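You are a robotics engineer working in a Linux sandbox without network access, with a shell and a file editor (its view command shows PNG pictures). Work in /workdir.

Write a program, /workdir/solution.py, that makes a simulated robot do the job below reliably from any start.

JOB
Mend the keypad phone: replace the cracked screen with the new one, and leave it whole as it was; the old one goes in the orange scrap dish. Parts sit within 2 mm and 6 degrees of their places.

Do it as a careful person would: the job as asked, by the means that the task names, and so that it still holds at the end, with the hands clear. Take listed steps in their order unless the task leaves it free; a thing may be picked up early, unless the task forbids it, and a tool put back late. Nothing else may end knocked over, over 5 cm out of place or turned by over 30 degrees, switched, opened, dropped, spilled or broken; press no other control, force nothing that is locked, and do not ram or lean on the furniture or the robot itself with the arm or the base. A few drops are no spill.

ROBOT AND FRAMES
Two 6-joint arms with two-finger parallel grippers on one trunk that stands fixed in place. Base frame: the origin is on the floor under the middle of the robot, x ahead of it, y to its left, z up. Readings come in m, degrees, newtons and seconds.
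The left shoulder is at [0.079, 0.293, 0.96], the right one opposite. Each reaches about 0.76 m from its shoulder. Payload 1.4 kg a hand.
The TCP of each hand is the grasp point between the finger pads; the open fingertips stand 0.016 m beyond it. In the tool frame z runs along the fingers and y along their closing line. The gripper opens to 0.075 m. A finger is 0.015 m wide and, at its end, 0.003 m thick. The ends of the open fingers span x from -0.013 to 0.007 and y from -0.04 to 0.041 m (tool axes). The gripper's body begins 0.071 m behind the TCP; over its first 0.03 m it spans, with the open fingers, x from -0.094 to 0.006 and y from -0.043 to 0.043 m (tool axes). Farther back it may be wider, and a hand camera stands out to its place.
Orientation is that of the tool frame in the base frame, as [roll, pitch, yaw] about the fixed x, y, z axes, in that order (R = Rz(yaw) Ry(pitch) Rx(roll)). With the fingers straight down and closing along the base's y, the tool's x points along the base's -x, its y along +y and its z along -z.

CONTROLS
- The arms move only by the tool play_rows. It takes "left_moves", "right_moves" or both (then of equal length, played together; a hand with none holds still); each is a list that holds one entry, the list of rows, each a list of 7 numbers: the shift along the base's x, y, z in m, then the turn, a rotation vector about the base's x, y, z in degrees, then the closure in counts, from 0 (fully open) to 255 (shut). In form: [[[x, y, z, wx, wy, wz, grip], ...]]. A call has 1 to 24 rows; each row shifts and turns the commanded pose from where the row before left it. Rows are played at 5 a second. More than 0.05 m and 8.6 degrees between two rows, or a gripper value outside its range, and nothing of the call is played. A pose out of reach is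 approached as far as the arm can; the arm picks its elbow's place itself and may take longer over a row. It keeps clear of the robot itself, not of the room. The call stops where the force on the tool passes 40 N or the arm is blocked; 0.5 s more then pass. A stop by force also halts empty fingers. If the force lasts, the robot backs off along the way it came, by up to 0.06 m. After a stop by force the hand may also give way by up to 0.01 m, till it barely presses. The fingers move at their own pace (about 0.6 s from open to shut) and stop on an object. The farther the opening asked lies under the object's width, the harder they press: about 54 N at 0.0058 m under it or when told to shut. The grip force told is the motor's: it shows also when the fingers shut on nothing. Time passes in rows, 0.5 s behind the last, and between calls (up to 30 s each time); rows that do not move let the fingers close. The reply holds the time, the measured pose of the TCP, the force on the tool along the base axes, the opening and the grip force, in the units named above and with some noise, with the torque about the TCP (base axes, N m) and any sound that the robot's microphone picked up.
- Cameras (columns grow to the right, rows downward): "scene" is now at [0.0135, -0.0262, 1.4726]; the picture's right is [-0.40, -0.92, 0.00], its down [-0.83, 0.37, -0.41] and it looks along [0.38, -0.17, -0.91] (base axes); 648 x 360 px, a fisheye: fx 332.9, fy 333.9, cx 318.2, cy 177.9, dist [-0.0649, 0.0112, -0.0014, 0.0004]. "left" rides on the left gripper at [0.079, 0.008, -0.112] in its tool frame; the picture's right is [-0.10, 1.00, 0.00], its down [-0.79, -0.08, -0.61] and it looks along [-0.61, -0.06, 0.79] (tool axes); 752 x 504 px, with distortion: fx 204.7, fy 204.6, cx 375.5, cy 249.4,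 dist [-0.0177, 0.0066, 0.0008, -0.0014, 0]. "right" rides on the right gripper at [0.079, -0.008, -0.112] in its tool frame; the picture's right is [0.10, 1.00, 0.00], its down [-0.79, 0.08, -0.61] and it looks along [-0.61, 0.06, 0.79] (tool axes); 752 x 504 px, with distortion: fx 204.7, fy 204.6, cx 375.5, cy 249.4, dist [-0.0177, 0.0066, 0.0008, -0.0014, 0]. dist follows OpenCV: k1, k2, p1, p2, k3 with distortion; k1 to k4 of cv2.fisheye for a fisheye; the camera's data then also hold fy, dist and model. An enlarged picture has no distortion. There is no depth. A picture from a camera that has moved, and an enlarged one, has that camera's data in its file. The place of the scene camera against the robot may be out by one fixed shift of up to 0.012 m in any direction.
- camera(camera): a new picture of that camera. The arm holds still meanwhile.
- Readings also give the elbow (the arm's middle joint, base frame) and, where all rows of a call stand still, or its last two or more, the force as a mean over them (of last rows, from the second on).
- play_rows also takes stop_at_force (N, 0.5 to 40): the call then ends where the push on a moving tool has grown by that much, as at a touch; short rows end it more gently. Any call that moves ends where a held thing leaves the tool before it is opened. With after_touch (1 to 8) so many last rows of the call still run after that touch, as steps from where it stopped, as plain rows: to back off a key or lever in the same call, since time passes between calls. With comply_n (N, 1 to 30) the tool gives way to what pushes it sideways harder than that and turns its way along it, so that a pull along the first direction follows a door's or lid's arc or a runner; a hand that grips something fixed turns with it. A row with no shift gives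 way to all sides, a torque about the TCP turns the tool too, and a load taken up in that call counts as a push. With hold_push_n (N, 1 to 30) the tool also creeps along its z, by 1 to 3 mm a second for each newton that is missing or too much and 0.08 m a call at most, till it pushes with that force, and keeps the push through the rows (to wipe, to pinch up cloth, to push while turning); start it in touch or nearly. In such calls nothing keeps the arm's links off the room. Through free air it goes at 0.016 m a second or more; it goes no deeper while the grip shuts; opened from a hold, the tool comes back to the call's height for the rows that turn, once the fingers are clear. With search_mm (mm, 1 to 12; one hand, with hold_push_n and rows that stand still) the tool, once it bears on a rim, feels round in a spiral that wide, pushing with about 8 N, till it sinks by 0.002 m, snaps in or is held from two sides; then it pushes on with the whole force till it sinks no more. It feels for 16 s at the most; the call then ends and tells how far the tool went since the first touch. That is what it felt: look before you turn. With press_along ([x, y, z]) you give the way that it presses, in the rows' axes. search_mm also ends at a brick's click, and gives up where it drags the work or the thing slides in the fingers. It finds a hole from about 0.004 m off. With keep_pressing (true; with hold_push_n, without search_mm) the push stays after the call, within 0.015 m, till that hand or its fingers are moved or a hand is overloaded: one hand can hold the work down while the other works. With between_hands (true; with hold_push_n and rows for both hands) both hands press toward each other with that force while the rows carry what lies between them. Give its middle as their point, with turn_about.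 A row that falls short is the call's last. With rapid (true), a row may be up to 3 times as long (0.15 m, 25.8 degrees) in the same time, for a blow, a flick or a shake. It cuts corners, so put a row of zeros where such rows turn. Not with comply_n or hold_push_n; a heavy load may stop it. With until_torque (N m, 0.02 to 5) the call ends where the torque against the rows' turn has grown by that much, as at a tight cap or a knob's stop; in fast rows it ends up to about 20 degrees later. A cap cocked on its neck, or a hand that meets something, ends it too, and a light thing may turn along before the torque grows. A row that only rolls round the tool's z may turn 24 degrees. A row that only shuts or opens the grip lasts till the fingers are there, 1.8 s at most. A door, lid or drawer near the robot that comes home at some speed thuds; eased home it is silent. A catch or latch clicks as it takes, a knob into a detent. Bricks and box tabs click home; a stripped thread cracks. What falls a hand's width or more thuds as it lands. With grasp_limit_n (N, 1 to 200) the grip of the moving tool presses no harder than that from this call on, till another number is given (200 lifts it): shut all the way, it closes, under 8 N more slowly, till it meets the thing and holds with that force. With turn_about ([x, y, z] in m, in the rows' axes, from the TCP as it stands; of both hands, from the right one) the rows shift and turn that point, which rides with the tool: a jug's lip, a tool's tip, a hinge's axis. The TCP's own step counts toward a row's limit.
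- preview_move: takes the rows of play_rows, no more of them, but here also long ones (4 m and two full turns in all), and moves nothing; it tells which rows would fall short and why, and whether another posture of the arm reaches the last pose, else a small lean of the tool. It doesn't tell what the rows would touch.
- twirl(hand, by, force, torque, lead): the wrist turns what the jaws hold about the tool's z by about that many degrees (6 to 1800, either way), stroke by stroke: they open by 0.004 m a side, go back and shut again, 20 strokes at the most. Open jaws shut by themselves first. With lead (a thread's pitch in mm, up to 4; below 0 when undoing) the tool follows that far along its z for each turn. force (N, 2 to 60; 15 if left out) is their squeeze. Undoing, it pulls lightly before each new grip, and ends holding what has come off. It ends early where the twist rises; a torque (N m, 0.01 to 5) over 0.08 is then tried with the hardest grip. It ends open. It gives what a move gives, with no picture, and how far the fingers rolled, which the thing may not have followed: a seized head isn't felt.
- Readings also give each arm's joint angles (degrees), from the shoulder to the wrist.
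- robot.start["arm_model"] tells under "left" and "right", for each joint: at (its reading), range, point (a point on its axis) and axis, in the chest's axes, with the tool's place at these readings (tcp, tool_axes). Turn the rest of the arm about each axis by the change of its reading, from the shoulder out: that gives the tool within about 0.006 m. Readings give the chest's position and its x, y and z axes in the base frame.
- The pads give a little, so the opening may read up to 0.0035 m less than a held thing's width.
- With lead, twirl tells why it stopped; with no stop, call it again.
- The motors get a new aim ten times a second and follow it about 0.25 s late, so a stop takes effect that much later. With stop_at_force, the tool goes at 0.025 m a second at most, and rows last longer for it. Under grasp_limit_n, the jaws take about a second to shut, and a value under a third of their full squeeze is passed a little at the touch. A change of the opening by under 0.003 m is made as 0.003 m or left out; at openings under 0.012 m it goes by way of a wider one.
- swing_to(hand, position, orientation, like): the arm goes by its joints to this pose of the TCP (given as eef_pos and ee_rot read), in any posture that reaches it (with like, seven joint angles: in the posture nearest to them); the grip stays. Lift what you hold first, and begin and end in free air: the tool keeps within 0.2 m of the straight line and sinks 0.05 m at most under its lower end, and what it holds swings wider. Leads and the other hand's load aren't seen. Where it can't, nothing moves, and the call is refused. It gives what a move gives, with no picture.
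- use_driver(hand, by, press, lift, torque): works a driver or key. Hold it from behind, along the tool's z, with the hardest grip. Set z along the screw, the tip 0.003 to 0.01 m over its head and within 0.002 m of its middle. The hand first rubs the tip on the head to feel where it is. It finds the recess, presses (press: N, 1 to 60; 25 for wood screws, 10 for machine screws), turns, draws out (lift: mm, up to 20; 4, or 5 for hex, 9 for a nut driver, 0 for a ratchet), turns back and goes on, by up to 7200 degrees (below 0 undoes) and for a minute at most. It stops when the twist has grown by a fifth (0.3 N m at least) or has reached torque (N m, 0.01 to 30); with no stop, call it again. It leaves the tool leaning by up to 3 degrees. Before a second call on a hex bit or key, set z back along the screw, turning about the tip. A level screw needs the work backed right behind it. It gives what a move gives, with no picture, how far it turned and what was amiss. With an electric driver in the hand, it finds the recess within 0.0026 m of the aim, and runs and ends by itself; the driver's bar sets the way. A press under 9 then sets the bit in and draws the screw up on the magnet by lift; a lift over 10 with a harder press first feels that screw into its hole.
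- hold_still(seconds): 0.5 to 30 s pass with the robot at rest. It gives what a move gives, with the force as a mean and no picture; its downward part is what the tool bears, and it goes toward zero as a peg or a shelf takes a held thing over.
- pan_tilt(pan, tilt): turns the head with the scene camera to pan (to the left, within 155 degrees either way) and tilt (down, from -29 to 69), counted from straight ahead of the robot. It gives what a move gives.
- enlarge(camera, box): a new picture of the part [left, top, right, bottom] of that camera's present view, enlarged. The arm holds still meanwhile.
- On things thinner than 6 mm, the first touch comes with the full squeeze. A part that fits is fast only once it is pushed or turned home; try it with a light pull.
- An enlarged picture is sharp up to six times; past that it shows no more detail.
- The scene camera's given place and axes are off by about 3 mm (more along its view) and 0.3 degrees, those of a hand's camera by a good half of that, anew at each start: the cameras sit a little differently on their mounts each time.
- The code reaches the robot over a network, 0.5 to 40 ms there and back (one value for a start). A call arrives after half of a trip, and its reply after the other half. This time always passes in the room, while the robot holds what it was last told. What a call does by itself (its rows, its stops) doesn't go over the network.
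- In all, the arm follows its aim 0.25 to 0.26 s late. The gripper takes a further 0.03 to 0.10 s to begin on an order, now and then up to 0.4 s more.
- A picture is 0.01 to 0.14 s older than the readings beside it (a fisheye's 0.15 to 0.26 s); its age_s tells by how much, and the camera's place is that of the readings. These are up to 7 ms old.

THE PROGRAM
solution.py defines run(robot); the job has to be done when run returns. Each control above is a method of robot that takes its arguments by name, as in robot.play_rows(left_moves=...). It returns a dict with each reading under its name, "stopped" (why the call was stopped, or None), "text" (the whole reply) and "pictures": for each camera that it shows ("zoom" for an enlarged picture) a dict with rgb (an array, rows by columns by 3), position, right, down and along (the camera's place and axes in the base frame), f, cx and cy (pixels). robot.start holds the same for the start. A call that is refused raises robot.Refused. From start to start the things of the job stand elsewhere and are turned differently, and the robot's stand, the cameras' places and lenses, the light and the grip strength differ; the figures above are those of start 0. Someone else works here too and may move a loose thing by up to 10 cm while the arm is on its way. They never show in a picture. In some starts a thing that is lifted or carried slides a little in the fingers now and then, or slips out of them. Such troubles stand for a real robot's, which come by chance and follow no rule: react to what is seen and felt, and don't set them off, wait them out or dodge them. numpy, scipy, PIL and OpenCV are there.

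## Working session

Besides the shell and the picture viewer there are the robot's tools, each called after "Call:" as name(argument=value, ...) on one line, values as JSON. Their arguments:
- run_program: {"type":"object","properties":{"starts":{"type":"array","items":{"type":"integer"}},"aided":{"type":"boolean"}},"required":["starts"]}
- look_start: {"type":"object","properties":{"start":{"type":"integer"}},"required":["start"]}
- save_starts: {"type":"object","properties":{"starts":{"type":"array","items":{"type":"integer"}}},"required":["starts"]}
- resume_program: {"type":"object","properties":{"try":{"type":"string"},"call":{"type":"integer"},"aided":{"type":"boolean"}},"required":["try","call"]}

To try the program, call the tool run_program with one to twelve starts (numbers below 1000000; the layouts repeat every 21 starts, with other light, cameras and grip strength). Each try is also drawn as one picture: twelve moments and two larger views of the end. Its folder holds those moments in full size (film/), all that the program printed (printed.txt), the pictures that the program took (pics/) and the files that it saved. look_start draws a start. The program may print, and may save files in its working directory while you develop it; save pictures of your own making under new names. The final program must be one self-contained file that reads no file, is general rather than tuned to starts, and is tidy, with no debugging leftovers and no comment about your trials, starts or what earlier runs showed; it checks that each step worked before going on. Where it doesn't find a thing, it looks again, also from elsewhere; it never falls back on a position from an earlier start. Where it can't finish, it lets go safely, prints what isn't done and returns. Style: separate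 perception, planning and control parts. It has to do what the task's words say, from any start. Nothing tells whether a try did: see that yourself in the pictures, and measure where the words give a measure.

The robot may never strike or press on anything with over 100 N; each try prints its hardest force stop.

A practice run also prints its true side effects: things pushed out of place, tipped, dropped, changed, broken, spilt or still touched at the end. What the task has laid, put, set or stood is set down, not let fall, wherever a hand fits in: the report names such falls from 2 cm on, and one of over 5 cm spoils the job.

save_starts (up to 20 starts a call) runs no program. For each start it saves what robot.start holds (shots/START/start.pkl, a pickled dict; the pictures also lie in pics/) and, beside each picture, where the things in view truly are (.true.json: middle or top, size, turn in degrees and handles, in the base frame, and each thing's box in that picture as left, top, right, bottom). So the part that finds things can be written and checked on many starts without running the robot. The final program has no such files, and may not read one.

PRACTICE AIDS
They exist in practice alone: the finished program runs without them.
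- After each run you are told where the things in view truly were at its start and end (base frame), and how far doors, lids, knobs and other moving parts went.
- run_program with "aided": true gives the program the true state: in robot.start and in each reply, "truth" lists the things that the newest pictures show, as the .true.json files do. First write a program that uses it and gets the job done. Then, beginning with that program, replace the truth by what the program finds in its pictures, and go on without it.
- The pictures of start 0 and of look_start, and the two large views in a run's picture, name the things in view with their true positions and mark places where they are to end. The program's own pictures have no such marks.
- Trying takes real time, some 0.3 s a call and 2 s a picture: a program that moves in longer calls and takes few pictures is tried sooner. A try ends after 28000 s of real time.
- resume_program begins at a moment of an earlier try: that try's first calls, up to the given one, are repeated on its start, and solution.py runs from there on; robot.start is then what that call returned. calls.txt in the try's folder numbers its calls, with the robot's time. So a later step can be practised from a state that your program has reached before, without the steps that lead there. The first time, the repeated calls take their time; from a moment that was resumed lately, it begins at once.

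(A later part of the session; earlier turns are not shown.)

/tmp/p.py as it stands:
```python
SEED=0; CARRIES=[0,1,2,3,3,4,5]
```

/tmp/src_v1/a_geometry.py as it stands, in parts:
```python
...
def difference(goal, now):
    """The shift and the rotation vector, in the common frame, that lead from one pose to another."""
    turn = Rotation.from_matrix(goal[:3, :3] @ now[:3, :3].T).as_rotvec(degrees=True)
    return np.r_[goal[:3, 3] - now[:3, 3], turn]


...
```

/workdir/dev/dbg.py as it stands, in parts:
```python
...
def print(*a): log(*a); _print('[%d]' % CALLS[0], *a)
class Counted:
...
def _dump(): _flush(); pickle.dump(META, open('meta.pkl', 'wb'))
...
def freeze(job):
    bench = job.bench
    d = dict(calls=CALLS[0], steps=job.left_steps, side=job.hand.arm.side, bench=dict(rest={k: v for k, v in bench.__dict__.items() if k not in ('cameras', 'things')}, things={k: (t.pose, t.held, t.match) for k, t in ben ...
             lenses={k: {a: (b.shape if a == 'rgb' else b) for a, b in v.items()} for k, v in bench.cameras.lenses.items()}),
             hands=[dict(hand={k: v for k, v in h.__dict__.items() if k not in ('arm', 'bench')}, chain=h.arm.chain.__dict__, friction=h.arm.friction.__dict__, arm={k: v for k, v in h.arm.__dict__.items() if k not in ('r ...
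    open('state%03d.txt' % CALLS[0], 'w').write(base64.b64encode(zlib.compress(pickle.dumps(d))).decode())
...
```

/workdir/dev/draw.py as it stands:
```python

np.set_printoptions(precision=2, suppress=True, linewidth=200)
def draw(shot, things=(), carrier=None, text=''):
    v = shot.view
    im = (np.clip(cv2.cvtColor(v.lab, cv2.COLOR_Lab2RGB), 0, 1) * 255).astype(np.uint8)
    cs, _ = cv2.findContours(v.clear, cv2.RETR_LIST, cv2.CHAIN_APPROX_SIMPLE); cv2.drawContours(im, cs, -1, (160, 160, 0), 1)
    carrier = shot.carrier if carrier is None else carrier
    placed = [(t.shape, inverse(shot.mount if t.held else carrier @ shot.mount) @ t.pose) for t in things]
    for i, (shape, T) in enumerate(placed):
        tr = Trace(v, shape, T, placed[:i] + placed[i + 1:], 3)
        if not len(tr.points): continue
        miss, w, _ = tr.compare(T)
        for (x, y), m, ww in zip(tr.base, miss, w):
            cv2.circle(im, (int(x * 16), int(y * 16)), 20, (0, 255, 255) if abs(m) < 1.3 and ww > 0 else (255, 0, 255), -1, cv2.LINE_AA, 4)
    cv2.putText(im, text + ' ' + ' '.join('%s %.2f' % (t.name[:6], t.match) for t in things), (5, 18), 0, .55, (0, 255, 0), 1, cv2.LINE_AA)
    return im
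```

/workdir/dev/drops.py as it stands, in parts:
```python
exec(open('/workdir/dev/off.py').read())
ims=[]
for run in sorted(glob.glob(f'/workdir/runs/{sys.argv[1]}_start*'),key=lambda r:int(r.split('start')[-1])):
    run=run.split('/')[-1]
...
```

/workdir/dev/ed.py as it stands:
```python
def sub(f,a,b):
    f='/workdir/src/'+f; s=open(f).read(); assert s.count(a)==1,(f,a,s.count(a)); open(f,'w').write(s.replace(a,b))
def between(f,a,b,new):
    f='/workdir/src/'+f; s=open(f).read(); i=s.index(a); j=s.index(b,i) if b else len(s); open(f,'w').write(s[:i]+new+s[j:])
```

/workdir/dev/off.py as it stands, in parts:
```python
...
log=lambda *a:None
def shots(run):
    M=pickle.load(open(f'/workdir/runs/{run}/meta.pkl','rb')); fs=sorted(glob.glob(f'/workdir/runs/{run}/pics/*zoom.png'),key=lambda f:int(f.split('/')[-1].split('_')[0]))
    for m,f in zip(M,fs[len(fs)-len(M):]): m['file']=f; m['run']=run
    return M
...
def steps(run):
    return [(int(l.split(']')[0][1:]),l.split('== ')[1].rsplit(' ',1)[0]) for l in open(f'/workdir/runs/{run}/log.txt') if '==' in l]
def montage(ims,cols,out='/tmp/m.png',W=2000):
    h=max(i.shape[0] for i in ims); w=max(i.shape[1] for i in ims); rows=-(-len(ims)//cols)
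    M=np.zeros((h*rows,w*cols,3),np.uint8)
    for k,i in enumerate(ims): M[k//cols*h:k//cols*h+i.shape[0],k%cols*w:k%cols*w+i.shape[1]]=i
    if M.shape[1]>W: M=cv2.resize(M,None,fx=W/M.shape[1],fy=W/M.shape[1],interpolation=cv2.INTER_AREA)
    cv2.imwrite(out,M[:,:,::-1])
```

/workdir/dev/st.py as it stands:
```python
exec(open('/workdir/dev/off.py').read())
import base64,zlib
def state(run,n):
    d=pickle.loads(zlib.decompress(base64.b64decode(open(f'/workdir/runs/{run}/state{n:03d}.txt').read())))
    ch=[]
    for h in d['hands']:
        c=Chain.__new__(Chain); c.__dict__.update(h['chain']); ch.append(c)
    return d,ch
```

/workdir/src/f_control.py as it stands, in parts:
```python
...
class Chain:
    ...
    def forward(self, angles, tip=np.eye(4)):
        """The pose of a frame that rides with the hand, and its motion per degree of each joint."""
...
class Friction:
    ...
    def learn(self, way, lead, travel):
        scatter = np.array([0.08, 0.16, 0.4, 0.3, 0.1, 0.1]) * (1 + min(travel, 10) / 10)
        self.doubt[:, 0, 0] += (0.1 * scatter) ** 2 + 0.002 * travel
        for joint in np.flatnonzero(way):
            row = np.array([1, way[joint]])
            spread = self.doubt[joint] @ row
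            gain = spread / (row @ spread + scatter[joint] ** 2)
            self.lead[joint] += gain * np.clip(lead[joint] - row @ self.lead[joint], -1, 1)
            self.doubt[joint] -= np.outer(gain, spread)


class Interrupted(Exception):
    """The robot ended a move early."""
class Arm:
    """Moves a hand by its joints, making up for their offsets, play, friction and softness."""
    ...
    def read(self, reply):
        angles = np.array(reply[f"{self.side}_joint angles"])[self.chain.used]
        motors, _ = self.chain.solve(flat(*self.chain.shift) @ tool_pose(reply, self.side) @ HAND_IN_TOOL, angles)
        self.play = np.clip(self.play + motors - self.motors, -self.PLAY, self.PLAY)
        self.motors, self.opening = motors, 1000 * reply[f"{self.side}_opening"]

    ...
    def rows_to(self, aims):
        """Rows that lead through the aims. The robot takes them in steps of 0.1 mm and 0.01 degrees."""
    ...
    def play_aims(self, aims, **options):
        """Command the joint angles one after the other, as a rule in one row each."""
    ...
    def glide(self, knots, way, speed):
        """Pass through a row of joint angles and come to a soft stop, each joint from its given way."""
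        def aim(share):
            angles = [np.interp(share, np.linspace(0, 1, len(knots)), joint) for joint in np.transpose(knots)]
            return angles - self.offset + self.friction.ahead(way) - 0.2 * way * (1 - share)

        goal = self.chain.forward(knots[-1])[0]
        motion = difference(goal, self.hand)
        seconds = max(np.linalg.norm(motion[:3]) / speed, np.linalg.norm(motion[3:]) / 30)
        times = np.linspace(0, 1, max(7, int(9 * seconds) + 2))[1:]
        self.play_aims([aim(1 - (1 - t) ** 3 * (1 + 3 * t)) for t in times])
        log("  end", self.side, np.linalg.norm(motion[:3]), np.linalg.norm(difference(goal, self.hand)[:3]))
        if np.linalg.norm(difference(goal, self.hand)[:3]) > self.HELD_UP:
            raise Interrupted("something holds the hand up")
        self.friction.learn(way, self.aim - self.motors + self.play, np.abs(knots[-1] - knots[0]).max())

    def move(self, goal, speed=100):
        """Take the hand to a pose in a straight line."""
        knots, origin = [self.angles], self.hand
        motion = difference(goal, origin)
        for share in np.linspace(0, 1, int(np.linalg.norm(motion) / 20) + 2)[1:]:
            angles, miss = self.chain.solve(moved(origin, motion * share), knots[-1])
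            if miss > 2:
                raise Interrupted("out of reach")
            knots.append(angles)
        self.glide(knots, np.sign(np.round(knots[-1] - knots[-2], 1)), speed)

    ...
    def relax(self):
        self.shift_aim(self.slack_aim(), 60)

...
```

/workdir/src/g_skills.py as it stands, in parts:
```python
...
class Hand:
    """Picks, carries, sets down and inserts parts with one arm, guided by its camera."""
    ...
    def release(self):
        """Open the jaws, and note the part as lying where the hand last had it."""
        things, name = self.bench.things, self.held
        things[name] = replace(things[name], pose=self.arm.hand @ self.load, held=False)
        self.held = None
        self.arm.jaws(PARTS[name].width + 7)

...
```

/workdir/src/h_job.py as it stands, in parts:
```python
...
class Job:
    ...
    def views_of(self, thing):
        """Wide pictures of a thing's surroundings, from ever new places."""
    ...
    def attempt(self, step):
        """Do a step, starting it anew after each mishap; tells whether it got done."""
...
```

View /tmp/m.png

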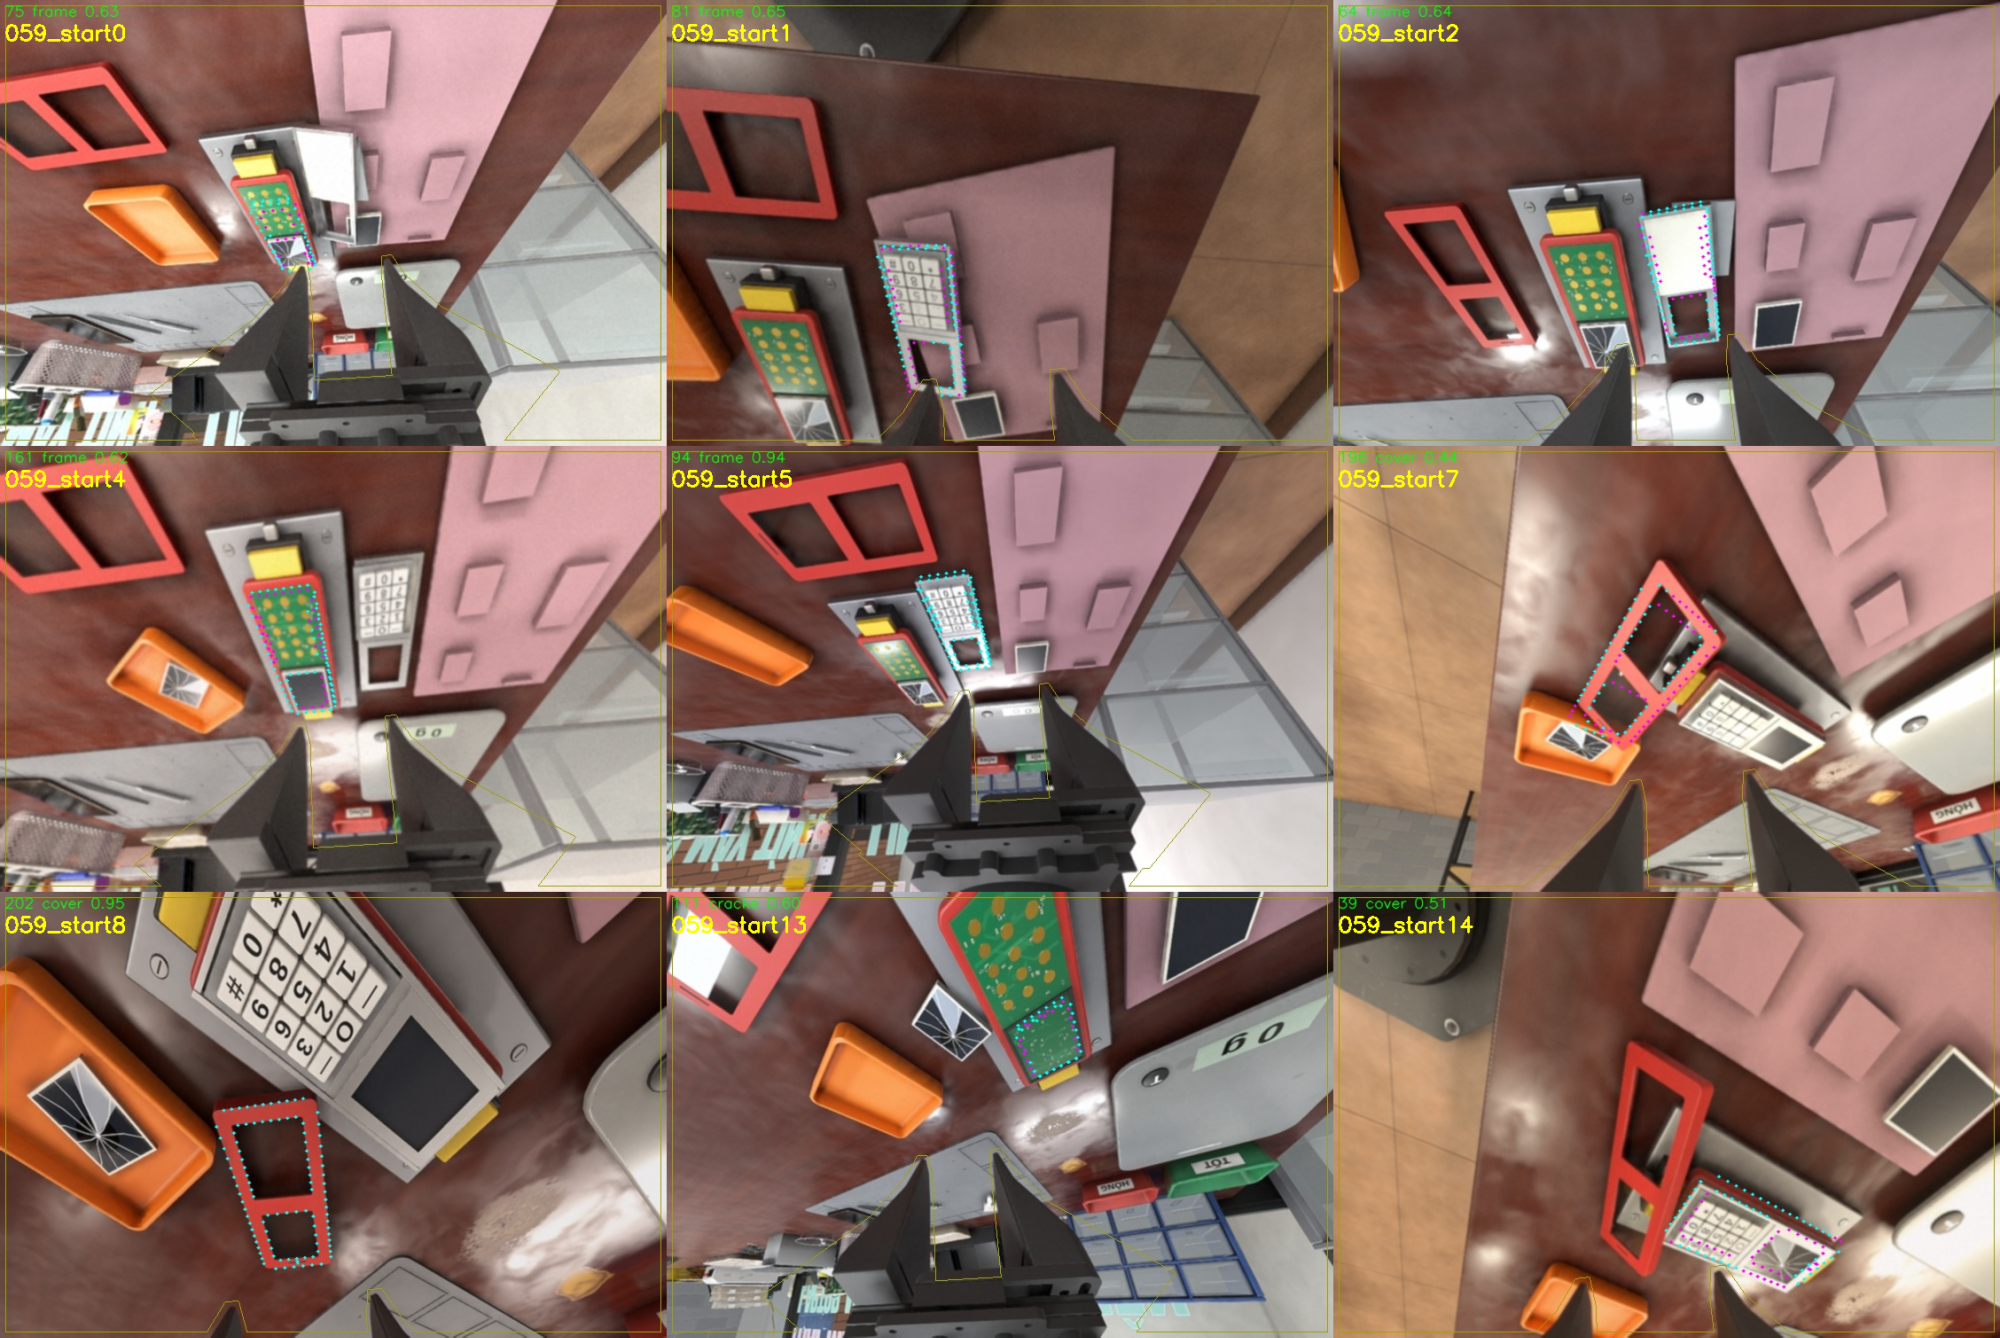

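```bash
cd /workdir; for r in 053_start40 054_start43 055_start54 053_start27 056_start59 053_start22 055_start50; do echo $r; grep "grip \(cracked\|new\)\|left the tool" runs/$r/log.txt | cut -c1-90; done; sed -n '/DROP/,$p' runs/059_start5/log.txt | head -60 | cut -c1-100
```

```text
053_start40
[74] grip cracked screen 33.0 1.35 0.98 0.7
[101] grip cracked screen 33.0 1.16 0.73 0.97
[105] Trouble: stopped in row 13 (right hand): the held thing left the tool; the commanded
[120] grip cracked screen 33.0 1.34 1.34 0.86
[147] grip new screen 33.0 2.06 3.0 0.82
054_start43
[79] grip cracked screen 33.1 1.23 0.88 0.96
[104] grip new screen 33.1 1.89 2.11 0.97
[108] Trouble: stopped in row 9 (left hand): the held thing left the tool; the commanded p
055_start54
[80] grip cracked screen 33.1 1.15 0.94 0.97
[83] Trouble: stopped in row 7 (left hand): the held thing left the tool; the commanded po
[101] grip cracked screen 33.1 2.36 2.99 0.97
[129] grip new screen 33.1 0.23 0.8 0.96
[136] grip new screen 33.1 0.31 0.09 0.95
[144] grip new screen 33.1 0.84 0.9 0.96
[153] grip new screen 33.1 1.63 1.78 0.96
053_start27
[80] grip cracked screen 33.1 1.88 1.79 0.9
[106] grip new screen 33.1 1.41 2.06 0.94
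056_start59
[79] grip cracked screen 33.0 1.92 1.4 0.75
[105] grip cracked screen 33.1 0.78 0.44 0.96
[133] grip new screen 33.0 1.95 1.99 0.87
053_start22
[82] grip cracked screen 32.9 1.49 1.35 0.97
[107] grip new screen 32.9 1.61 1.94 0.97
055_start50
[80] grip cracked screen 33.1 1.2 1.16 0.97
[104] grip new screen 33.1 2.84 3.35 0.97
[90] DROP frame 1 0.39
[90] Trouble: dropped.
[93]   end left 46.32 1.15
[94] == take off the frame None
[96]   end left 61.92 0.89
[97]   end left 30.49 0.6
[99]   end left 22.43 1.76
[101]   end left 5.64 5.24
[102]   end left 5.23 5.23
[103]   end left 5.23 5.02
[104]   end left 5.02 4.83
[108]   end left 5.3 5.87
[110]   end left 7.89 6.8
[111]   end left 6.76 6.59
[112]   end left 6.56 6.34
[113]   end left 6.36 6.38
[117]   end left 6.67 7.8
[119]   end left 10.37 9.23
[120]   end left 9.22 9.32
[121]   end left 9.29 9.21
[122]   end left 9.23 8.63
[126]   end left 10.61 10.01
[128]   end left 11.49 12.28
[129]   end left 12.26 12.22
[130]   end left 12.22 12.12
[131]   end left 12.13 12.22
[135]   end left 18.45 17.48
[137]   end left 18.18 17.95
[138]   end left 17.96 18.09
[139]   end left 18.09 17.75
[140]   end left 17.78 17.89
[143] Trouble: the jaws got no good grip on the frame.
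[145]   end left 44.54 24.92
[145] Trouble: something holds the hand up.
[147]   end left 22.69 35.45
[147] Trouble: something holds the hand up.
[149]   end left 13.62 36.06
[149] Trouble: something holds the hand up.
[151]   end left 6.12 35.49
[151] Trouble: something holds the hand up.
[152]   end left 19.51 32.77
[152] Trouble: something holds the hand up.
[154]   end left 525.66 32.61
[154] Trouble: something holds the hand up.
[156]   end left 63.75 32.92
[156] Trouble: something holds the hand up.
[158]   end left 63.79 34.0
[158] Trouble: something holds the hand up.
[160]   end left 64.26 32.9
[160] Trouble: something holds the hand up.
[162]   end left 63.39 32.83
[162] Trouble: something holds the hand up.
[162] Not done: take off the frame; put the cracked screen in the dish; put in the new screen; press
[162] cpu 14.09
```

```bash
cd /workdir; cat > /tmp/a.py <<'E'
exec(open('/workdir/dev/st.py').read())
import os
Ls=[[],[]]
for run in sorted(os.listdir('/workdir/runs')):
    if run[:3] not in ('053','054','056','058'): continue
    for f in os.listdir('/workdir/runs/'+run):
        if f.startswith('state'):
            d,_=state(run,int(f[5:8]))
            for i in (0,1): Ls[i].append(d['hands'][i]['friction']['lead'])
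for L in Ls:
    L=np.array(L)
    for j in (0,1): print(np.percentile(L[:,:,j],[0,1,50,99,100],axis=0))
E=[]
for f in glob.glob('/workdir/runs/058*/log.txt'):
    for l in open(f):
        if ' end ' in l: E.append([float(x) for x in l.split()[-2:]])
E=np.array(E)
for a,b in ((0,2),(2,5),(5,12),(12,30),(30,100),(100,1000)):
    e=E[(E[:,0]>=a)&(E[:,0]<b),1]; print(a,b,len(e),np.percentile(e,[50,90,99,100]))
E
python3 /tmp/a.py
```

```text
[[-0.54 -0.38 -0.54 -0.42 -0.37 -0.61]
 [-0.22 -0.33 -0.32 -0.31 -0.32 -0.36]
 [ 0.01 -0.09 -0.05  0.   -0.01 -0.02]
 [ 0.26  0.22  0.22  0.24  0.29  0.24]
 [ 0.4   0.29  0.28  0.37  0.46  0.55]]
[[0.23 0.3  0.11 0.09 0.2  0.1 ]
 [0.23 0.3  0.12 0.12 0.23 0.11]
 [0.27 0.41 0.15 0.16 0.28 0.17]
 [0.32 0.49 0.17 0.22 0.4  0.24]
 [0.32 0.5  0.18 0.24 0.4  0.25]]
[[-0.39 -0.24 -0.19 -0.23 -0.24 -0.54]
 [-0.37 -0.22 -0.16 -0.2  -0.24 -0.54]
 [-0.04 -0.01  0.    0.01 -0.04 -0.1 ]
 [ 0.37  0.28  0.16  0.18  0.24  0.28]
 [ 0.53  0.28  0.17  0.21  0.24  0.38]]
[[0.23 0.32 0.12 0.12 0.23 0.08]
 [0.24 0.32 0.13 0.14 0.24 0.11]
 [0.27 0.33 0.15 0.15 0.25 0.13]
 [0.3  0.45 0.17 0.2  0.33 0.24]
 [0.31 0.48 0.18 0.21 0.35 0.24]]
0 2 174 [0.95 2.15 3.34 4.05]
2 5 128 [1.27 2.16 2.81 2.9 ]
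5 12 158 [1.19 2.56 3.66 4.77]
12 30 313 [1.3  2.49 3.98 4.46]
30 100 113 [1.56 3.29 6.02 6.61]
100 1000 209 [1.33 2.68 5.43 7.29]
```

```bash
cd /workdir; python3 - <<'E'
exec(open('/workdir/dev/ed.py').read())
sub('f_control.py','''            self.doubt[joint] -= np.outer(gain, spread)
''','''            self.doubt[joint] -= np.outer(gain, spread)
        self.lead = np.clip(self.lead, (-0.7, 0.05), (0.7, 0.6))
''')
between('f_control.py','''        goal = self.chain.forward(knots[-1])[0]''','''    def move(''','''        goal = self.chain.forward(knots[-1])[0]
        length, turn = np.linalg.norm(difference(goal, self.hand).reshape(2, 3), axis=1)
        times = np.linspace(0, 1, max(7, int(9 * max(length / speed, turn / 30)) + 2))[1:]
        self.play_aims([aim(1 - (1 - t) ** 3 * (1 + 3 * t)) for t in times])
        miss = np.linalg.norm(difference(goal, self.hand)[:3])
        log("  end", self.side, length, miss)
        if miss > self.HELD_UP:
            raise Interrupted("something holds the hand up")
        if miss < 4 + 0.15 * length:    # or else it may have touched something
            self.friction.learn(way, self.aim - self.motors + self.play, np.abs(knots[-1] - knots[0]).max())

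''')
E
cat > dev/drop2.py <<'E'

def run(robot):
    rng = np.random.default_rng(int(robot.start['pictures']['scene']['rgb'].astype(np.int64).sum()) + SEED)
    want = dict(armed=False, done=[])
    travel, play = Hand.travel, Arm.play_aims
    def travel2(self, goal):
        if self.held in NAMES and self.held not in want['done'] and np.linalg.norm(difference(goal, self.arm.hand)[:2]) > 45:
            want['armed'] = self.held
        travel(self, goal)
    def play2(self, aims, **o):
        xy = np.array([self.chain.forward(a)[0][:2, 3] for a in aims]); d = np.linalg.norm(xy - xy[0], axis=1)
        if want['armed'] and d[-1] > 35:
            share = rng.uniform(0.08, 0.92)
            k = int(np.argmax(d > share * d[-1])); aims = aims[:k + 2]; rows = self.rows_to(aims)
            for r in rows[k:]: r[6] = 255 * (1 - (self.opening + 6) / 75)
            rows = rows + [[0, 0, 0, 0, 0, 0, rows[-1][6]], [0, 0, 0, 0, 0, 0, 255.0]]
            for f in range(0, len(rows), 24): self.read(self.robot.play_rows(**{f"{self.side}_moves": [rows[f:f + 24]]}))
            self.aim = aims[-1]; log('DROP', want['armed'], round(share, 2)); want['done'].append(want['armed']); want['armed'] = False
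            raise Interrupted('dropped')
        play(self, aims, **o)
    Hand.travel, Arm.play_aims = travel2, play2
    robot = Counted(robot); job = Job(robot); job.left_steps = 8
    for i, (text, step) in enumerate(job.steps):
        if len(want['done']) == len(NAMES): break
        try: step()
        except (Missed, Interrupted) as e:
            if str(e) != 'dropped': log('other', e); job.attempt(step); continue
            hand = job.hand; name = hand.held; hand.arm.relax(); hand.release(); job.left_steps = 8 - i; freeze(job)
            for shot, span in job.views_of(job.bench.things[name]): log('VIEW', name.replace(' ', '_'), span)
    _dump()
E
echo "SEED=0; NAMES=['cracked screen','new screen']" > /tmp/p.py; dev/build.sh dev/draw.py dev/dbg.py /tmp/p.py dev/drop2.py; python3 -c "import solution"
```

```text
(no output)
```

Call:
run_program(starts=[0,1,2,3,4,5,6,7,8,9,10,11])

```text
start 0: the program ran to its end; ended at 196 s after 138 calls; force stops 0; side effects: none; picture: runs/060_start0/film.png
truly, at the start (base frame, m): new screen middle [0.539, 0.177, 0.766], turned -92.0 degrees; keypad middle [0.488, 0.1, 0.786], turned -90.0 degrees; front cover middle [0.515, 0.1, 0.784], turned -90.0 degrees; cracked screen middle [0.542, 0.1, 0.783], turned -90.0 degrees; orange scrap dish top [0.515, -0.026, 0.754], turned -92.0 degrees; scrap dish middle [0.515, -0.026, 0.76], turned -92.0 degrees; screen rest middle [0.483, 0.213, 0.757], turned -92.0 degrees
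truly, at the end (base frame, m): new screen middle [0.545, 0.154, 0.764], turned -101.0 degrees; keypad middle [0.483, 0.245, 0.769], turned -92.0 degrees; screen frame middle [0.51, 0.244, 0.766], turned -92.0 degrees; front cover middle [0.421, -0.021, 0.754], turned -180.0 degrees; cracked screen middle [0.531, 0.034, 0.752], turned -99.0 degrees; orange scrap dish top [0.515, -0.026, 0.754], turned -92.0 degrees; screen rest middle [0.483, 0.213, 0.757], turned -92.0 degrees
truly, parts that move: kitchen scale tare button slides from 0 (shut) to 2 (open) mm: -0 at the start, -0 to -0 on the way, -0 at the end; tweezer leg turns from 0 (shut) to 3 (open) degrees: -0 at the start, -0 to -0 on the way, -0 at the end

start 1: the program ran to its end; ended at 181 s after 128 calls; force stops 0; side effects: none; picture: runs/060_start1/film.png
truly, at the start (base frame, m): new screen middle [0.445, 0.225, 0.766], turned -76.0 degrees; keypad middle [0.388, 0.1, 0.786], turned -90.0 degrees; front cover middle [0.415, 0.1, 0.784], turned -90.0 degrees; cracked screen middle [0.442, 0.1, 0.783], turned -90.0 degrees; orange scrap dish top [0.376, 0.002, 0.754], turned -88.0 degrees; scrap dish middle [0.376, 0.002, 0.76], turned -88.0 degrees; screen rest middle [0.38, 0.244, 0.757], turned -76.0 degrees; kitchen scale tare button middle [0.534, 0.165, 0.769], slid to -0.0 (shut 0.0, open 0.002); kitchen scale middle [0.62, 0.22, 0.759], turned -90.0 degrees
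truly, at the end (base frame, m): new screen middle [0.43, 0.163, 0.752], turned 81.0 degrees; keypad middle [0.375, 0.276, 0.769], turned -76.0 degrees; screen frame middle [0.401, 0.283, 0.766], turned -76.0 degrees; front cover middle [0.288, 0.088, 0.754], turned -180.0 degrees; cracked screen middle [0.43, 0.057, 0.759], turned -93.0 degrees; orange scrap dish top [0.376, 0.002, 0.754], turned -88.0 degrees; screen rest middle [0.38, 0.244, 0.757], turned -76.0 degrees; kitchen scale tare button middle [0.534, 0.165, 0.769], slid to -0.0 (shut 0.0, open 0.002); scrap dish middle [0.376, 0.002, 0.76], turned -88.0 degrees
truly, parts that move: kitchen scale tare button slides from 0 (shut) to 2 (open) mm: -0 at the start, -0 to -0 on the way, -0 at the end; tweezer leg turns from 0 (shut) to 3 (open) degrees: -0 at the start, -0 to -0 on the way, -0 at the end

start 2: the program ran to its end; ended at 178 s after 126 calls; force stops 0; side effects: none; picture: runs/060_start2/film.png
truly, at the start (base frame, m): new screen middle [0.446, 0.132, 0.766], turned -86.0 degrees; keypad middle [0.388, 0.0, 0.786], turned -90.0 degrees; front cover middle [0.415, 0.0, 0.784], turned -90.0 degrees; cracked screen middle [0.442, 0.0, 0.783], turned -90.0 degrees; orange scrap dish top [0.334, -0.184, 0.754], turned -124.0 degrees; screen rest middle [0.386, 0.162, 0.757], turned -86.0 degrees; scrap dish middle [0.334, -0.184, 0.76], turned -124.0 degrees; kitchen scale tare button middle [0.534, 0.065, 0.769], slid to -0.0 (shut 0.0, open 0.002); kitchen scale middle [0.62, 0.12, 0.759], turned -90.0 degrees
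truly, at the end (base frame, m): new screen middle [0.449, 0.078, 0.752], turned -90.0 degrees; keypad middle [0.385, 0.19, 0.769], turned -86.0 degrees; screen frame middle [0.412, 0.192, 0.766], turned -86.0 degrees; front cover middle [0.401, -0.098, 0.754], turned -90.0 degrees; cracked screen middle [0.41, -0.058, 0.757], turned 87.0 degrees; orange scrap dish top [0.334, -0.184, 0.754], turned -124.0 degrees; scrap dish middle [0.334, -0.184, 0.76], turned -124.0 degrees; screen rest middle [0.386, 0.162, 0.757], turned -86.0 degrees
truly, parts that move: kitchen scale tare button slides from 0 (shut) to 2 (open) mm: -0 at the start, -0 to -0 on the way, -0 at the end; tweezer leg turns from 0 (shut) to 3 (open) degrees: -0 at the start, -0 to -0 on the way, -0 at the end

start 3: the program ran to its end; ended at 197 s after 143 calls; force stops 0; side effects: none; picture: runs/060_start3/film.png
truly, at the start (base frame, m): new screen middle [0.504, 0.27, 0.766], turned -89.0 degrees; keypad middle [0.438, 0.15, 0.786], turned -90.0 degrees; front cover middle [0.465, 0.15, 0.784], turned -90.0 degrees; cracked screen middle [0.492, 0.15, 0.783], turned -90.0 degrees; orange scrap dish top [0.458, 0.046, 0.754], turned -86.0 degrees; screen rest middle [0.445, 0.303, 0.757], turned -89.0 degrees; scrap dish middle [0.458, 0.046, 0.76], turned -86.0 degrees; kitchen scale tare button middle [0.584, 0.215, 0.769], slid to -0.0 (shut 0.0, open 0.002); kitchen scale middle [0.67, 0.27, 0.759], turned -90.0 degrees
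truly, at the end (base frame, m): new screen middle [0.495, 0.201, 0.757], turned -89.0 degrees; keypad middle [0.445, 0.333, 0.769], turned -89.0 degrees; screen frame middle [0.472, 0.334, 0.766], turned -89.0 degrees; front cover middle [0.356, 0.038, 0.754], turned 180.0 degrees; cracked screen middle [0.462, 0.068, 0.764], turned -86.0 degrees; orange scrap dish top [0.458, 0.046, 0.754], turned -86.0 degrees; screen rest middle [0.445, 0.303, 0.757], turned -89.0 degrees; kitchen scale tare button middle [0.584, 0.215, 0.769], slid to -0.0 (shut 0.0, open 0.002)
truly, parts that move: kitchen scale tare button slides from 0 (shut) to 2 (open) mm: -0 at the start, -0 to -0 on the way, -0 at the end; tweezer leg turns from 0 (shut) to 3 (open) degrees: -0 at the start, -0 to -0 on the way, -0 at the end

start 4: the program ran to its end; ended at 189 s after 128 calls; force stops 0; side effects: none; picture: runs/060_start4/film.png
truly, at the start (base frame, m): new screen middle [0.55, 0.28, 0.766], turned -89.0 degrees; keypad middle [0.488, 0.15, 0.786], turned -90.0 degrees; front cover middle [0.515, 0.15, 0.784], turned -90.0 degrees; cracked screen middle [0.542, 0.15, 0.783], turned -90.0 degrees; orange scrap dish top [0.544, 0.027, 0.754], turned -61.0 degrees; screen rest middle [0.491, 0.313, 0.757], turned -89.0 degrees; scrap dish middle [0.544, 0.027, 0.76], turned -61.0 degrees; kitchen scale tare button middle [0.634, 0.215, 0.769], slid to -0.0 (shut 0.0, open 0.002)
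truly, at the end (base frame, m): new screen middle [0.548, 0.183, 0.76], turned -90.0 degrees; keypad middle [0.49, 0.344, 0.769], turned -89.0 degrees; screen frame middle [0.517, 0.345, 0.766], turned -89.0 degrees; front cover middle [0.432, 0.032, 0.754], turned 180.0 degrees; cracked screen middle [0.541, 0.097, 0.757], turned -87.0 degrees; orange scrap dish top [0.544, 0.027, 0.754], turned -62.0 degrees; screen rest middle [0.491, 0.313, 0.757], turned -89.0 degrees
truly, parts that move: kitchen scale tare button slides from 0 (shut) to 2 (open) mm: -0 at the start, -0 to -0 on the way, -0 at the end; tweezer leg turns from 0 (shut) to 3 (open) degrees: -0 at the start, -0 to -0 on the way, -0 at the end

start 5: the program ran to its end; ended at 192 s after 129 calls; force stops 0; side effects: none; picture: runs/060_start5/film.png
truly, at the start (base frame, m): new screen middle [0.521, 0.183, 0.766], turned -91.0 degrees; keypad middle [0.488, 0.05, 0.786], turned -90.0 degrees; front cover middle [0.515, 0.05, 0.784], turned -90.0 degrees; cracked screen middle [0.542, 0.05, 0.783], turned -90.0 degrees; orange scrap dish top [0.466, -0.103, 0.754], turned -69.0 degrees; screen rest middle [0.464, 0.218, 0.757], turned -91.0 degrees; scrap dish middle [0.466, -0.103, 0.76], turned -69.0 degrees; kitchen scale tare button middle [0.634, 0.115, 0.769], slid to -0.0 (shut 0.0, open 0.002); kitchen scale middle [0.72, 0.17, 0.759], turned -90.0 degrees
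truly, at the end (base frame, m): new screen middle [0.529, 0.128, 0.752], turned -93.0 degrees; keypad middle [0.466, 0.248, 0.769], turned -91.0 degrees; screen frame middle [0.493, 0.248, 0.766], turned -91.0 degrees; front cover middle [0.399, -0.001, 0.754], turned -179.0 degrees; cracked screen middle [0.507, -0.014, 0.752], turned -101.0 degrees; orange scrap dish top [0.466, -0.103, 0.754], turned -69.0 degrees; screen rest middle [0.464, 0.218, 0.757], turned -91.0 degrees; scrap dish middle [0.466, -0.103, 0.76], turned -69.0 degrees
truly, parts that move: kitchen scale tare button slides from 0 (shut) to 2 (open) mm: -0 at the start, -0 to -0 on the way, -0 at the end; tweezer leg turns from 0 (shut) to 3 (open) degrees: -0 at the start, -0 to -0 on the way, -0 at the end

start 6: the program ran to its end; ended at 181 s after 132 calls; force stops 0; side effects: none; picture: runs/060_start6/film.png
truly, at the start (base frame, m): new screen middle [0.524, 0.233, 0.766], turned -95.0 degrees; keypad middle [0.488, 0.15, 0.786], turned -90.0 degrees; front cover middle [0.515, 0.15, 0.784], turned -90.0 degrees; cracked screen middle [0.542, 0.15, 0.783], turned -90.0 degrees; orange scrap dish top [0.496, -0.05, 0.754], turned -54.0 degrees; screen rest middle [0.469, 0.272, 0.757], turned -95.0 degrees; scrap dish middle [0.496, -0.05, 0.76], turned -54.0 degrees; kitchen scale tare button middle [0.634, 0.215, 0.769], slid to -0.0 (shut 0.0, open 0.002)
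truly, at the end (base frame, m): new screen middle [0.529, 0.229, 0.766], turned -95.0 degrees; keypad middle [0.471, 0.303, 0.769], turned -95.0 degrees; screen frame middle [0.498, 0.301, 0.766], turned -95.0 degrees; front cover middle [0.515, 0.06, 0.754], turned -90.0 degrees; cracked screen middle [0.507, -0.009, 0.772], turned -121.0 degrees; orange scrap dish top [0.496, -0.05, 0.754], turned -54.0 degrees; screen rest middle [0.469, 0.272, 0.757], turned -95.0 degrees; scrap dish middle [0.496, -0.05, 0.76], turned -54.0 degrees
truly, parts that move: kitchen scale tare button slides from 0 (shut) to 2 (open) mm: -0 at the start, -0 to -0 on the way, -0 at the end; tweezer leg turns from 0 (shut) to 3 (open) degrees: -0 at the start, -0 to -0 on the way, -0 at the end

start 7: the program ran to its end; ended at 198 s after 137 calls; force stops 0; side effects: none; picture: runs/060_start7/film.png
truly, at the start (base frame, m): new screen middle [0.576, 0.24, 0.766], turned -103.0 degrees; keypad middle [0.538, 0.15, 0.786], turned -90.0 degrees; front cover middle [0.565, 0.15, 0.784], turned -90.0 degrees; cracked screen middle [0.592, 0.15, 0.783], turned -90.0 degrees; orange scrap dish top [0.467, 0.035, 0.754], turned -87.0 degrees; scrap dish middle [0.467, 0.035, 0.76], turned -87.0 degrees; screen rest middle [0.527, 0.286, 0.757], turned -103.0 degrees; kitchen scale tare button middle [0.684, 0.215, 0.769], slid to -0.0 (shut 0.0, open 0.002)
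truly, at the end (base frame, m): new screen middle [0.579, 0.192, 0.76], turned -102.0 degrees; keypad middle [0.537, 0.316, 0.769], turned -103.0 degrees; screen frame middle [0.563, 0.31, 0.766], turned -103.0 degrees; front cover middle [0.438, 0.15, 0.754], turned -180.0 degrees; cracked screen middle [0.562, 0.102, 0.758], turned 90.0 degrees; orange scrap dish top [0.467, 0.035, 0.754], turned -87.0 degrees; screen rest middle [0.527, 0.286, 0.757], turned -103.0 degrees
truly, parts that move: kitchen scale tare button slides from 0 (shut) to 2 (open) mm: -0 at the start, -0 to -0 on the way, -0 at the end; tweezer leg turns from 0 (shut) to 3 (open) degrees: -0 at the start, -0 to -0 on the way, -0 at the end

start 8: the program ran to its end; ended at 184 s after 131 calls; force stops 0; side effects: none; picture: runs/060_start8/film.png
truly, at the start (base frame, m): new screen middle [0.439, 0.196, 0.766], turned -100.0 degrees; keypad middle [0.388, 0.1, 0.786], turned -90.0 degrees; front cover middle [0.415, 0.1, 0.784], turned -90.0 degrees; cracked screen middle [0.442, 0.1, 0.783], turned -90.0 degrees; orange scrap dish top [0.34, -0.001, 0.754], turned -105.0 degrees; scrap dish middle [0.34, -0.001, 0.76], turned -105.0 degrees; screen rest middle [0.387, 0.239, 0.757], turned -100.0 degrees; kitchen scale tare button middle [0.534, 0.165, 0.769], slid to -0.0 (shut 0.0, open 0.002); kitchen scale middle [0.62, 0.22, 0.759], turned -90.0 degrees
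truly, at the end (base frame, m): new screen middle [0.43, 0.141, 0.76], turned 109.0 degrees; keypad middle [0.395, 0.266, 0.769], turned -99.0 degrees; screen frame middle [0.421, 0.262, 0.766], turned -99.0 degrees; front cover middle [0.448, -0.02, 0.754], turned 180.0 degrees; cracked screen middle [0.405, 0.042, 0.76], turned 85.0 degrees; orange scrap dish top [0.34, -0.001, 0.754], turned -105.0 degrees; screen rest middle [0.387, 0.239, 0.757], turned -100.0 degrees; scrap dish middle [0.34, -0.001, 0.76], turned -105.0 degrees; kitchen scale tare button middle [0.534, 0.165, 0.769], slid to -0.0 (shut 0.0, open 0.002)
truly, parts that move: kitchen scale tare button slides from 0 (shut) to 2 (open) mm: -0 at the start, -0 to -0 on the way, -0 at the end; tweezer leg turns from 0 (shut) to 3 (open) degrees: -0 at the start, -0 to -0 on the way, -0 at the end

start 9: the program ran to its end; ended at 207 s after 145 calls; force stops 0; side effects: none; picture: runs/060_start9/film.png
truly, at the start (base frame, m): new screen middle [0.553, 0.159, 0.766], turned -92.0 degrees; keypad middle [0.488, 0.05, 0.786], turned -90.0 degrees; front cover middle [0.515, 0.05, 0.784], turned -90.0 degrees; cracked screen middle [0.542, 0.05, 0.783], turned -90.0 degrees; orange scrap dish top [0.559, -0.085, 0.754], turned -87.0 degrees; screen rest middle [0.496, 0.194, 0.757], turned -92.0 degrees; kitchen scale tare button middle [0.634, 0.115, 0.769], slid to -0.0 (shut 0.0, open 0.002); scrap dish middle [0.559, -0.085, 0.76], turned -87.0 degrees; kitchen scale middle [0.72, 0.17, 0.759], turned -90.0 degrees
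truly, at the end (base frame, m): new screen middle [0.547, 0.11, 0.752], turned -90.0 degrees; keypad middle [0.498, 0.225, 0.769], turned -92.0 degrees; screen frame middle [0.525, 0.224, 0.766], turned -92.0 degrees; front cover middle [0.433, -0.045, 0.754], turned -90.0 degrees; cracked screen middle [0.456, 0.049, 0.782], turned -90.0 degrees; orange scrap dish top [0.559, -0.085, 0.754], turned -87.0 degrees; screen rest middle [0.496, 0.194, 0.757], turned -92.0 degrees
truly, parts that move: kitchen scale tare button slides from 0 (shut) to 2 (open) mm: -0 at the start, -0 to -0 on the way, -0 at the end; tweezer leg turns from 0 (shut) to 3 (open) degrees: -0 at the start, -0 to -0 on the way, -0 at the end

start 10: the program ran to its end; ended at 207 s after 143 calls; force stops 0; side effects: none; picture: runs/060_start10/film.png
truly, at the start (base frame, m): new screen middle [0.481, 0.078, 0.766], turned -99.0 degrees; keypad middle [0.438, 0.0, 0.786], turned -90.0 degrees; front cover middle [0.465, 0.0, 0.784], turned -90.0 degrees; cracked screen middle [0.492, 0.0, 0.783], turned -90.0 degrees; orange scrap dish top [0.502, -0.107, 0.754], turned -118.0 degrees; screen rest middle [0.429, 0.12, 0.757], turned -99.0 degrees; kitchen scale tare button middle [0.584, 0.065, 0.769], slid to -0.0 (shut 0.0, open 0.002); scrap dish middle [0.502, -0.107, 0.76], turned -118.0 degrees; kitchen scale middle [0.67, 0.12, 0.759], turned -90.0 degrees
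truly, at the end (base frame, m): new screen middle [0.482, 0.043, 0.76], turned -88.0 degrees; keypad middle [0.432, 0.153, 0.769], turned -98.0 degrees; screen frame middle [0.459, 0.149, 0.766], turned -98.0 degrees; front cover middle [0.376, -0.092, 0.754], turned -90.0 degrees; cracked screen middle [0.468, -0.002, 0.784], turned -98.0 degrees; orange scrap dish top [0.502, -0.107, 0.754], turned -118.0 degrees; screen rest middle [0.429, 0.12, 0.757], turned -99.0 degrees; scrap dish middle [0.502, -0.107, 0.76], turned -118.0 degrees
truly, parts that move: kitchen scale tare button slides from 0 (shut) to 2 (open) mm: -0 at the start, -0 to -0 on the way, -0 at the end; tweezer leg turns from 0 (shut) to 3 (open) degrees: -0 at the start, -0 to -0 on the way, -0 at the end

start 11: the program ran to its end; ended at 184 s after 128 calls; force stops 0; side effects: none; picture: runs/060_start11/film.png
truly, at the start (base frame, m): new screen middle [0.537, 0.162, 0.766], turned -79.0 degrees; keypad middle [0.488, 0.05, 0.786], turned -90.0 degrees; front cover middle [0.515, 0.05, 0.784], turned -90.0 degrees; cracked screen middle [0.542, 0.05, 0.783], turned -90.0 degrees; orange scrap dish top [0.494, -0.161, 0.754], turned -83.0 degrees; scrap dish middle [0.494, -0.161, 0.76], turned -83.0 degrees; screen rest middle [0.474, 0.183, 0.757], turned -79.0 degrees; kitchen scale tare button middle [0.634, 0.115, 0.769], slid to -0.0 (shut 0.0, open 0.002)
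truly, at the end (base frame, m): new screen middle [0.541, 0.108, 0.752], turned 90.0 degrees; keypad middle [0.466, 0.214, 0.769], turned -78.0 degrees; screen frame middle [0.493, 0.22, 0.766], turned -78.0 degrees; front cover middle [0.45, -0.047, 0.754], turned -90.0 degrees; cracked screen middle [0.509, 0.05, 0.784], turned -91.0 degrees; orange scrap dish top [0.494, -0.161, 0.754], turned -83.0 degrees; scrap dish middle [0.494, -0.161, 0.76], turned -83.0 degrees; screen rest middle [0.474, 0.183, 0.757], turned -79.0 degrees
truly, parts that move: kitchen scale tare button slides from 0 (shut) to 2 (open) mm: -0 at the start, -0 to -0 on the way, -0 at the end
```

```bash
cd /workdir; cat > dev/drops2.py <<'E'
exec(open('/workdir/dev/off.py').read())
ims=[]
for run in sorted(glob.glob(f'/workdir/runs/{sys.argv[1]}_start*'),key=lambda r:int(r.split('start')[-1])):
    run=run.split('/')[-1]
    for l in [l for l in open(f'/workdir/runs/{run}/log.txt') if 'DROP' in l]:
        n=int(l.split(']')[0][1:]); m=[m for m in shots(run) if m['call']>n][0]
        im=np.array(Image.open(m['file']).convert('RGB')); h,w=im.shape[:2]; im=np.ascontiguousarray(im[h//8:h*7//8,w//5:w*4//5]); im=cv2.resize(im,(400,340))
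        cv2.putText(im,run[9:]+' '+l.split()[2],(5,25),0,.8,(255,255,0),2); ims.append(im)
montage(ims,int(sys.argv[2]))
E
python3 dev/drops2.py 060 6
```

```text
(no output)
```

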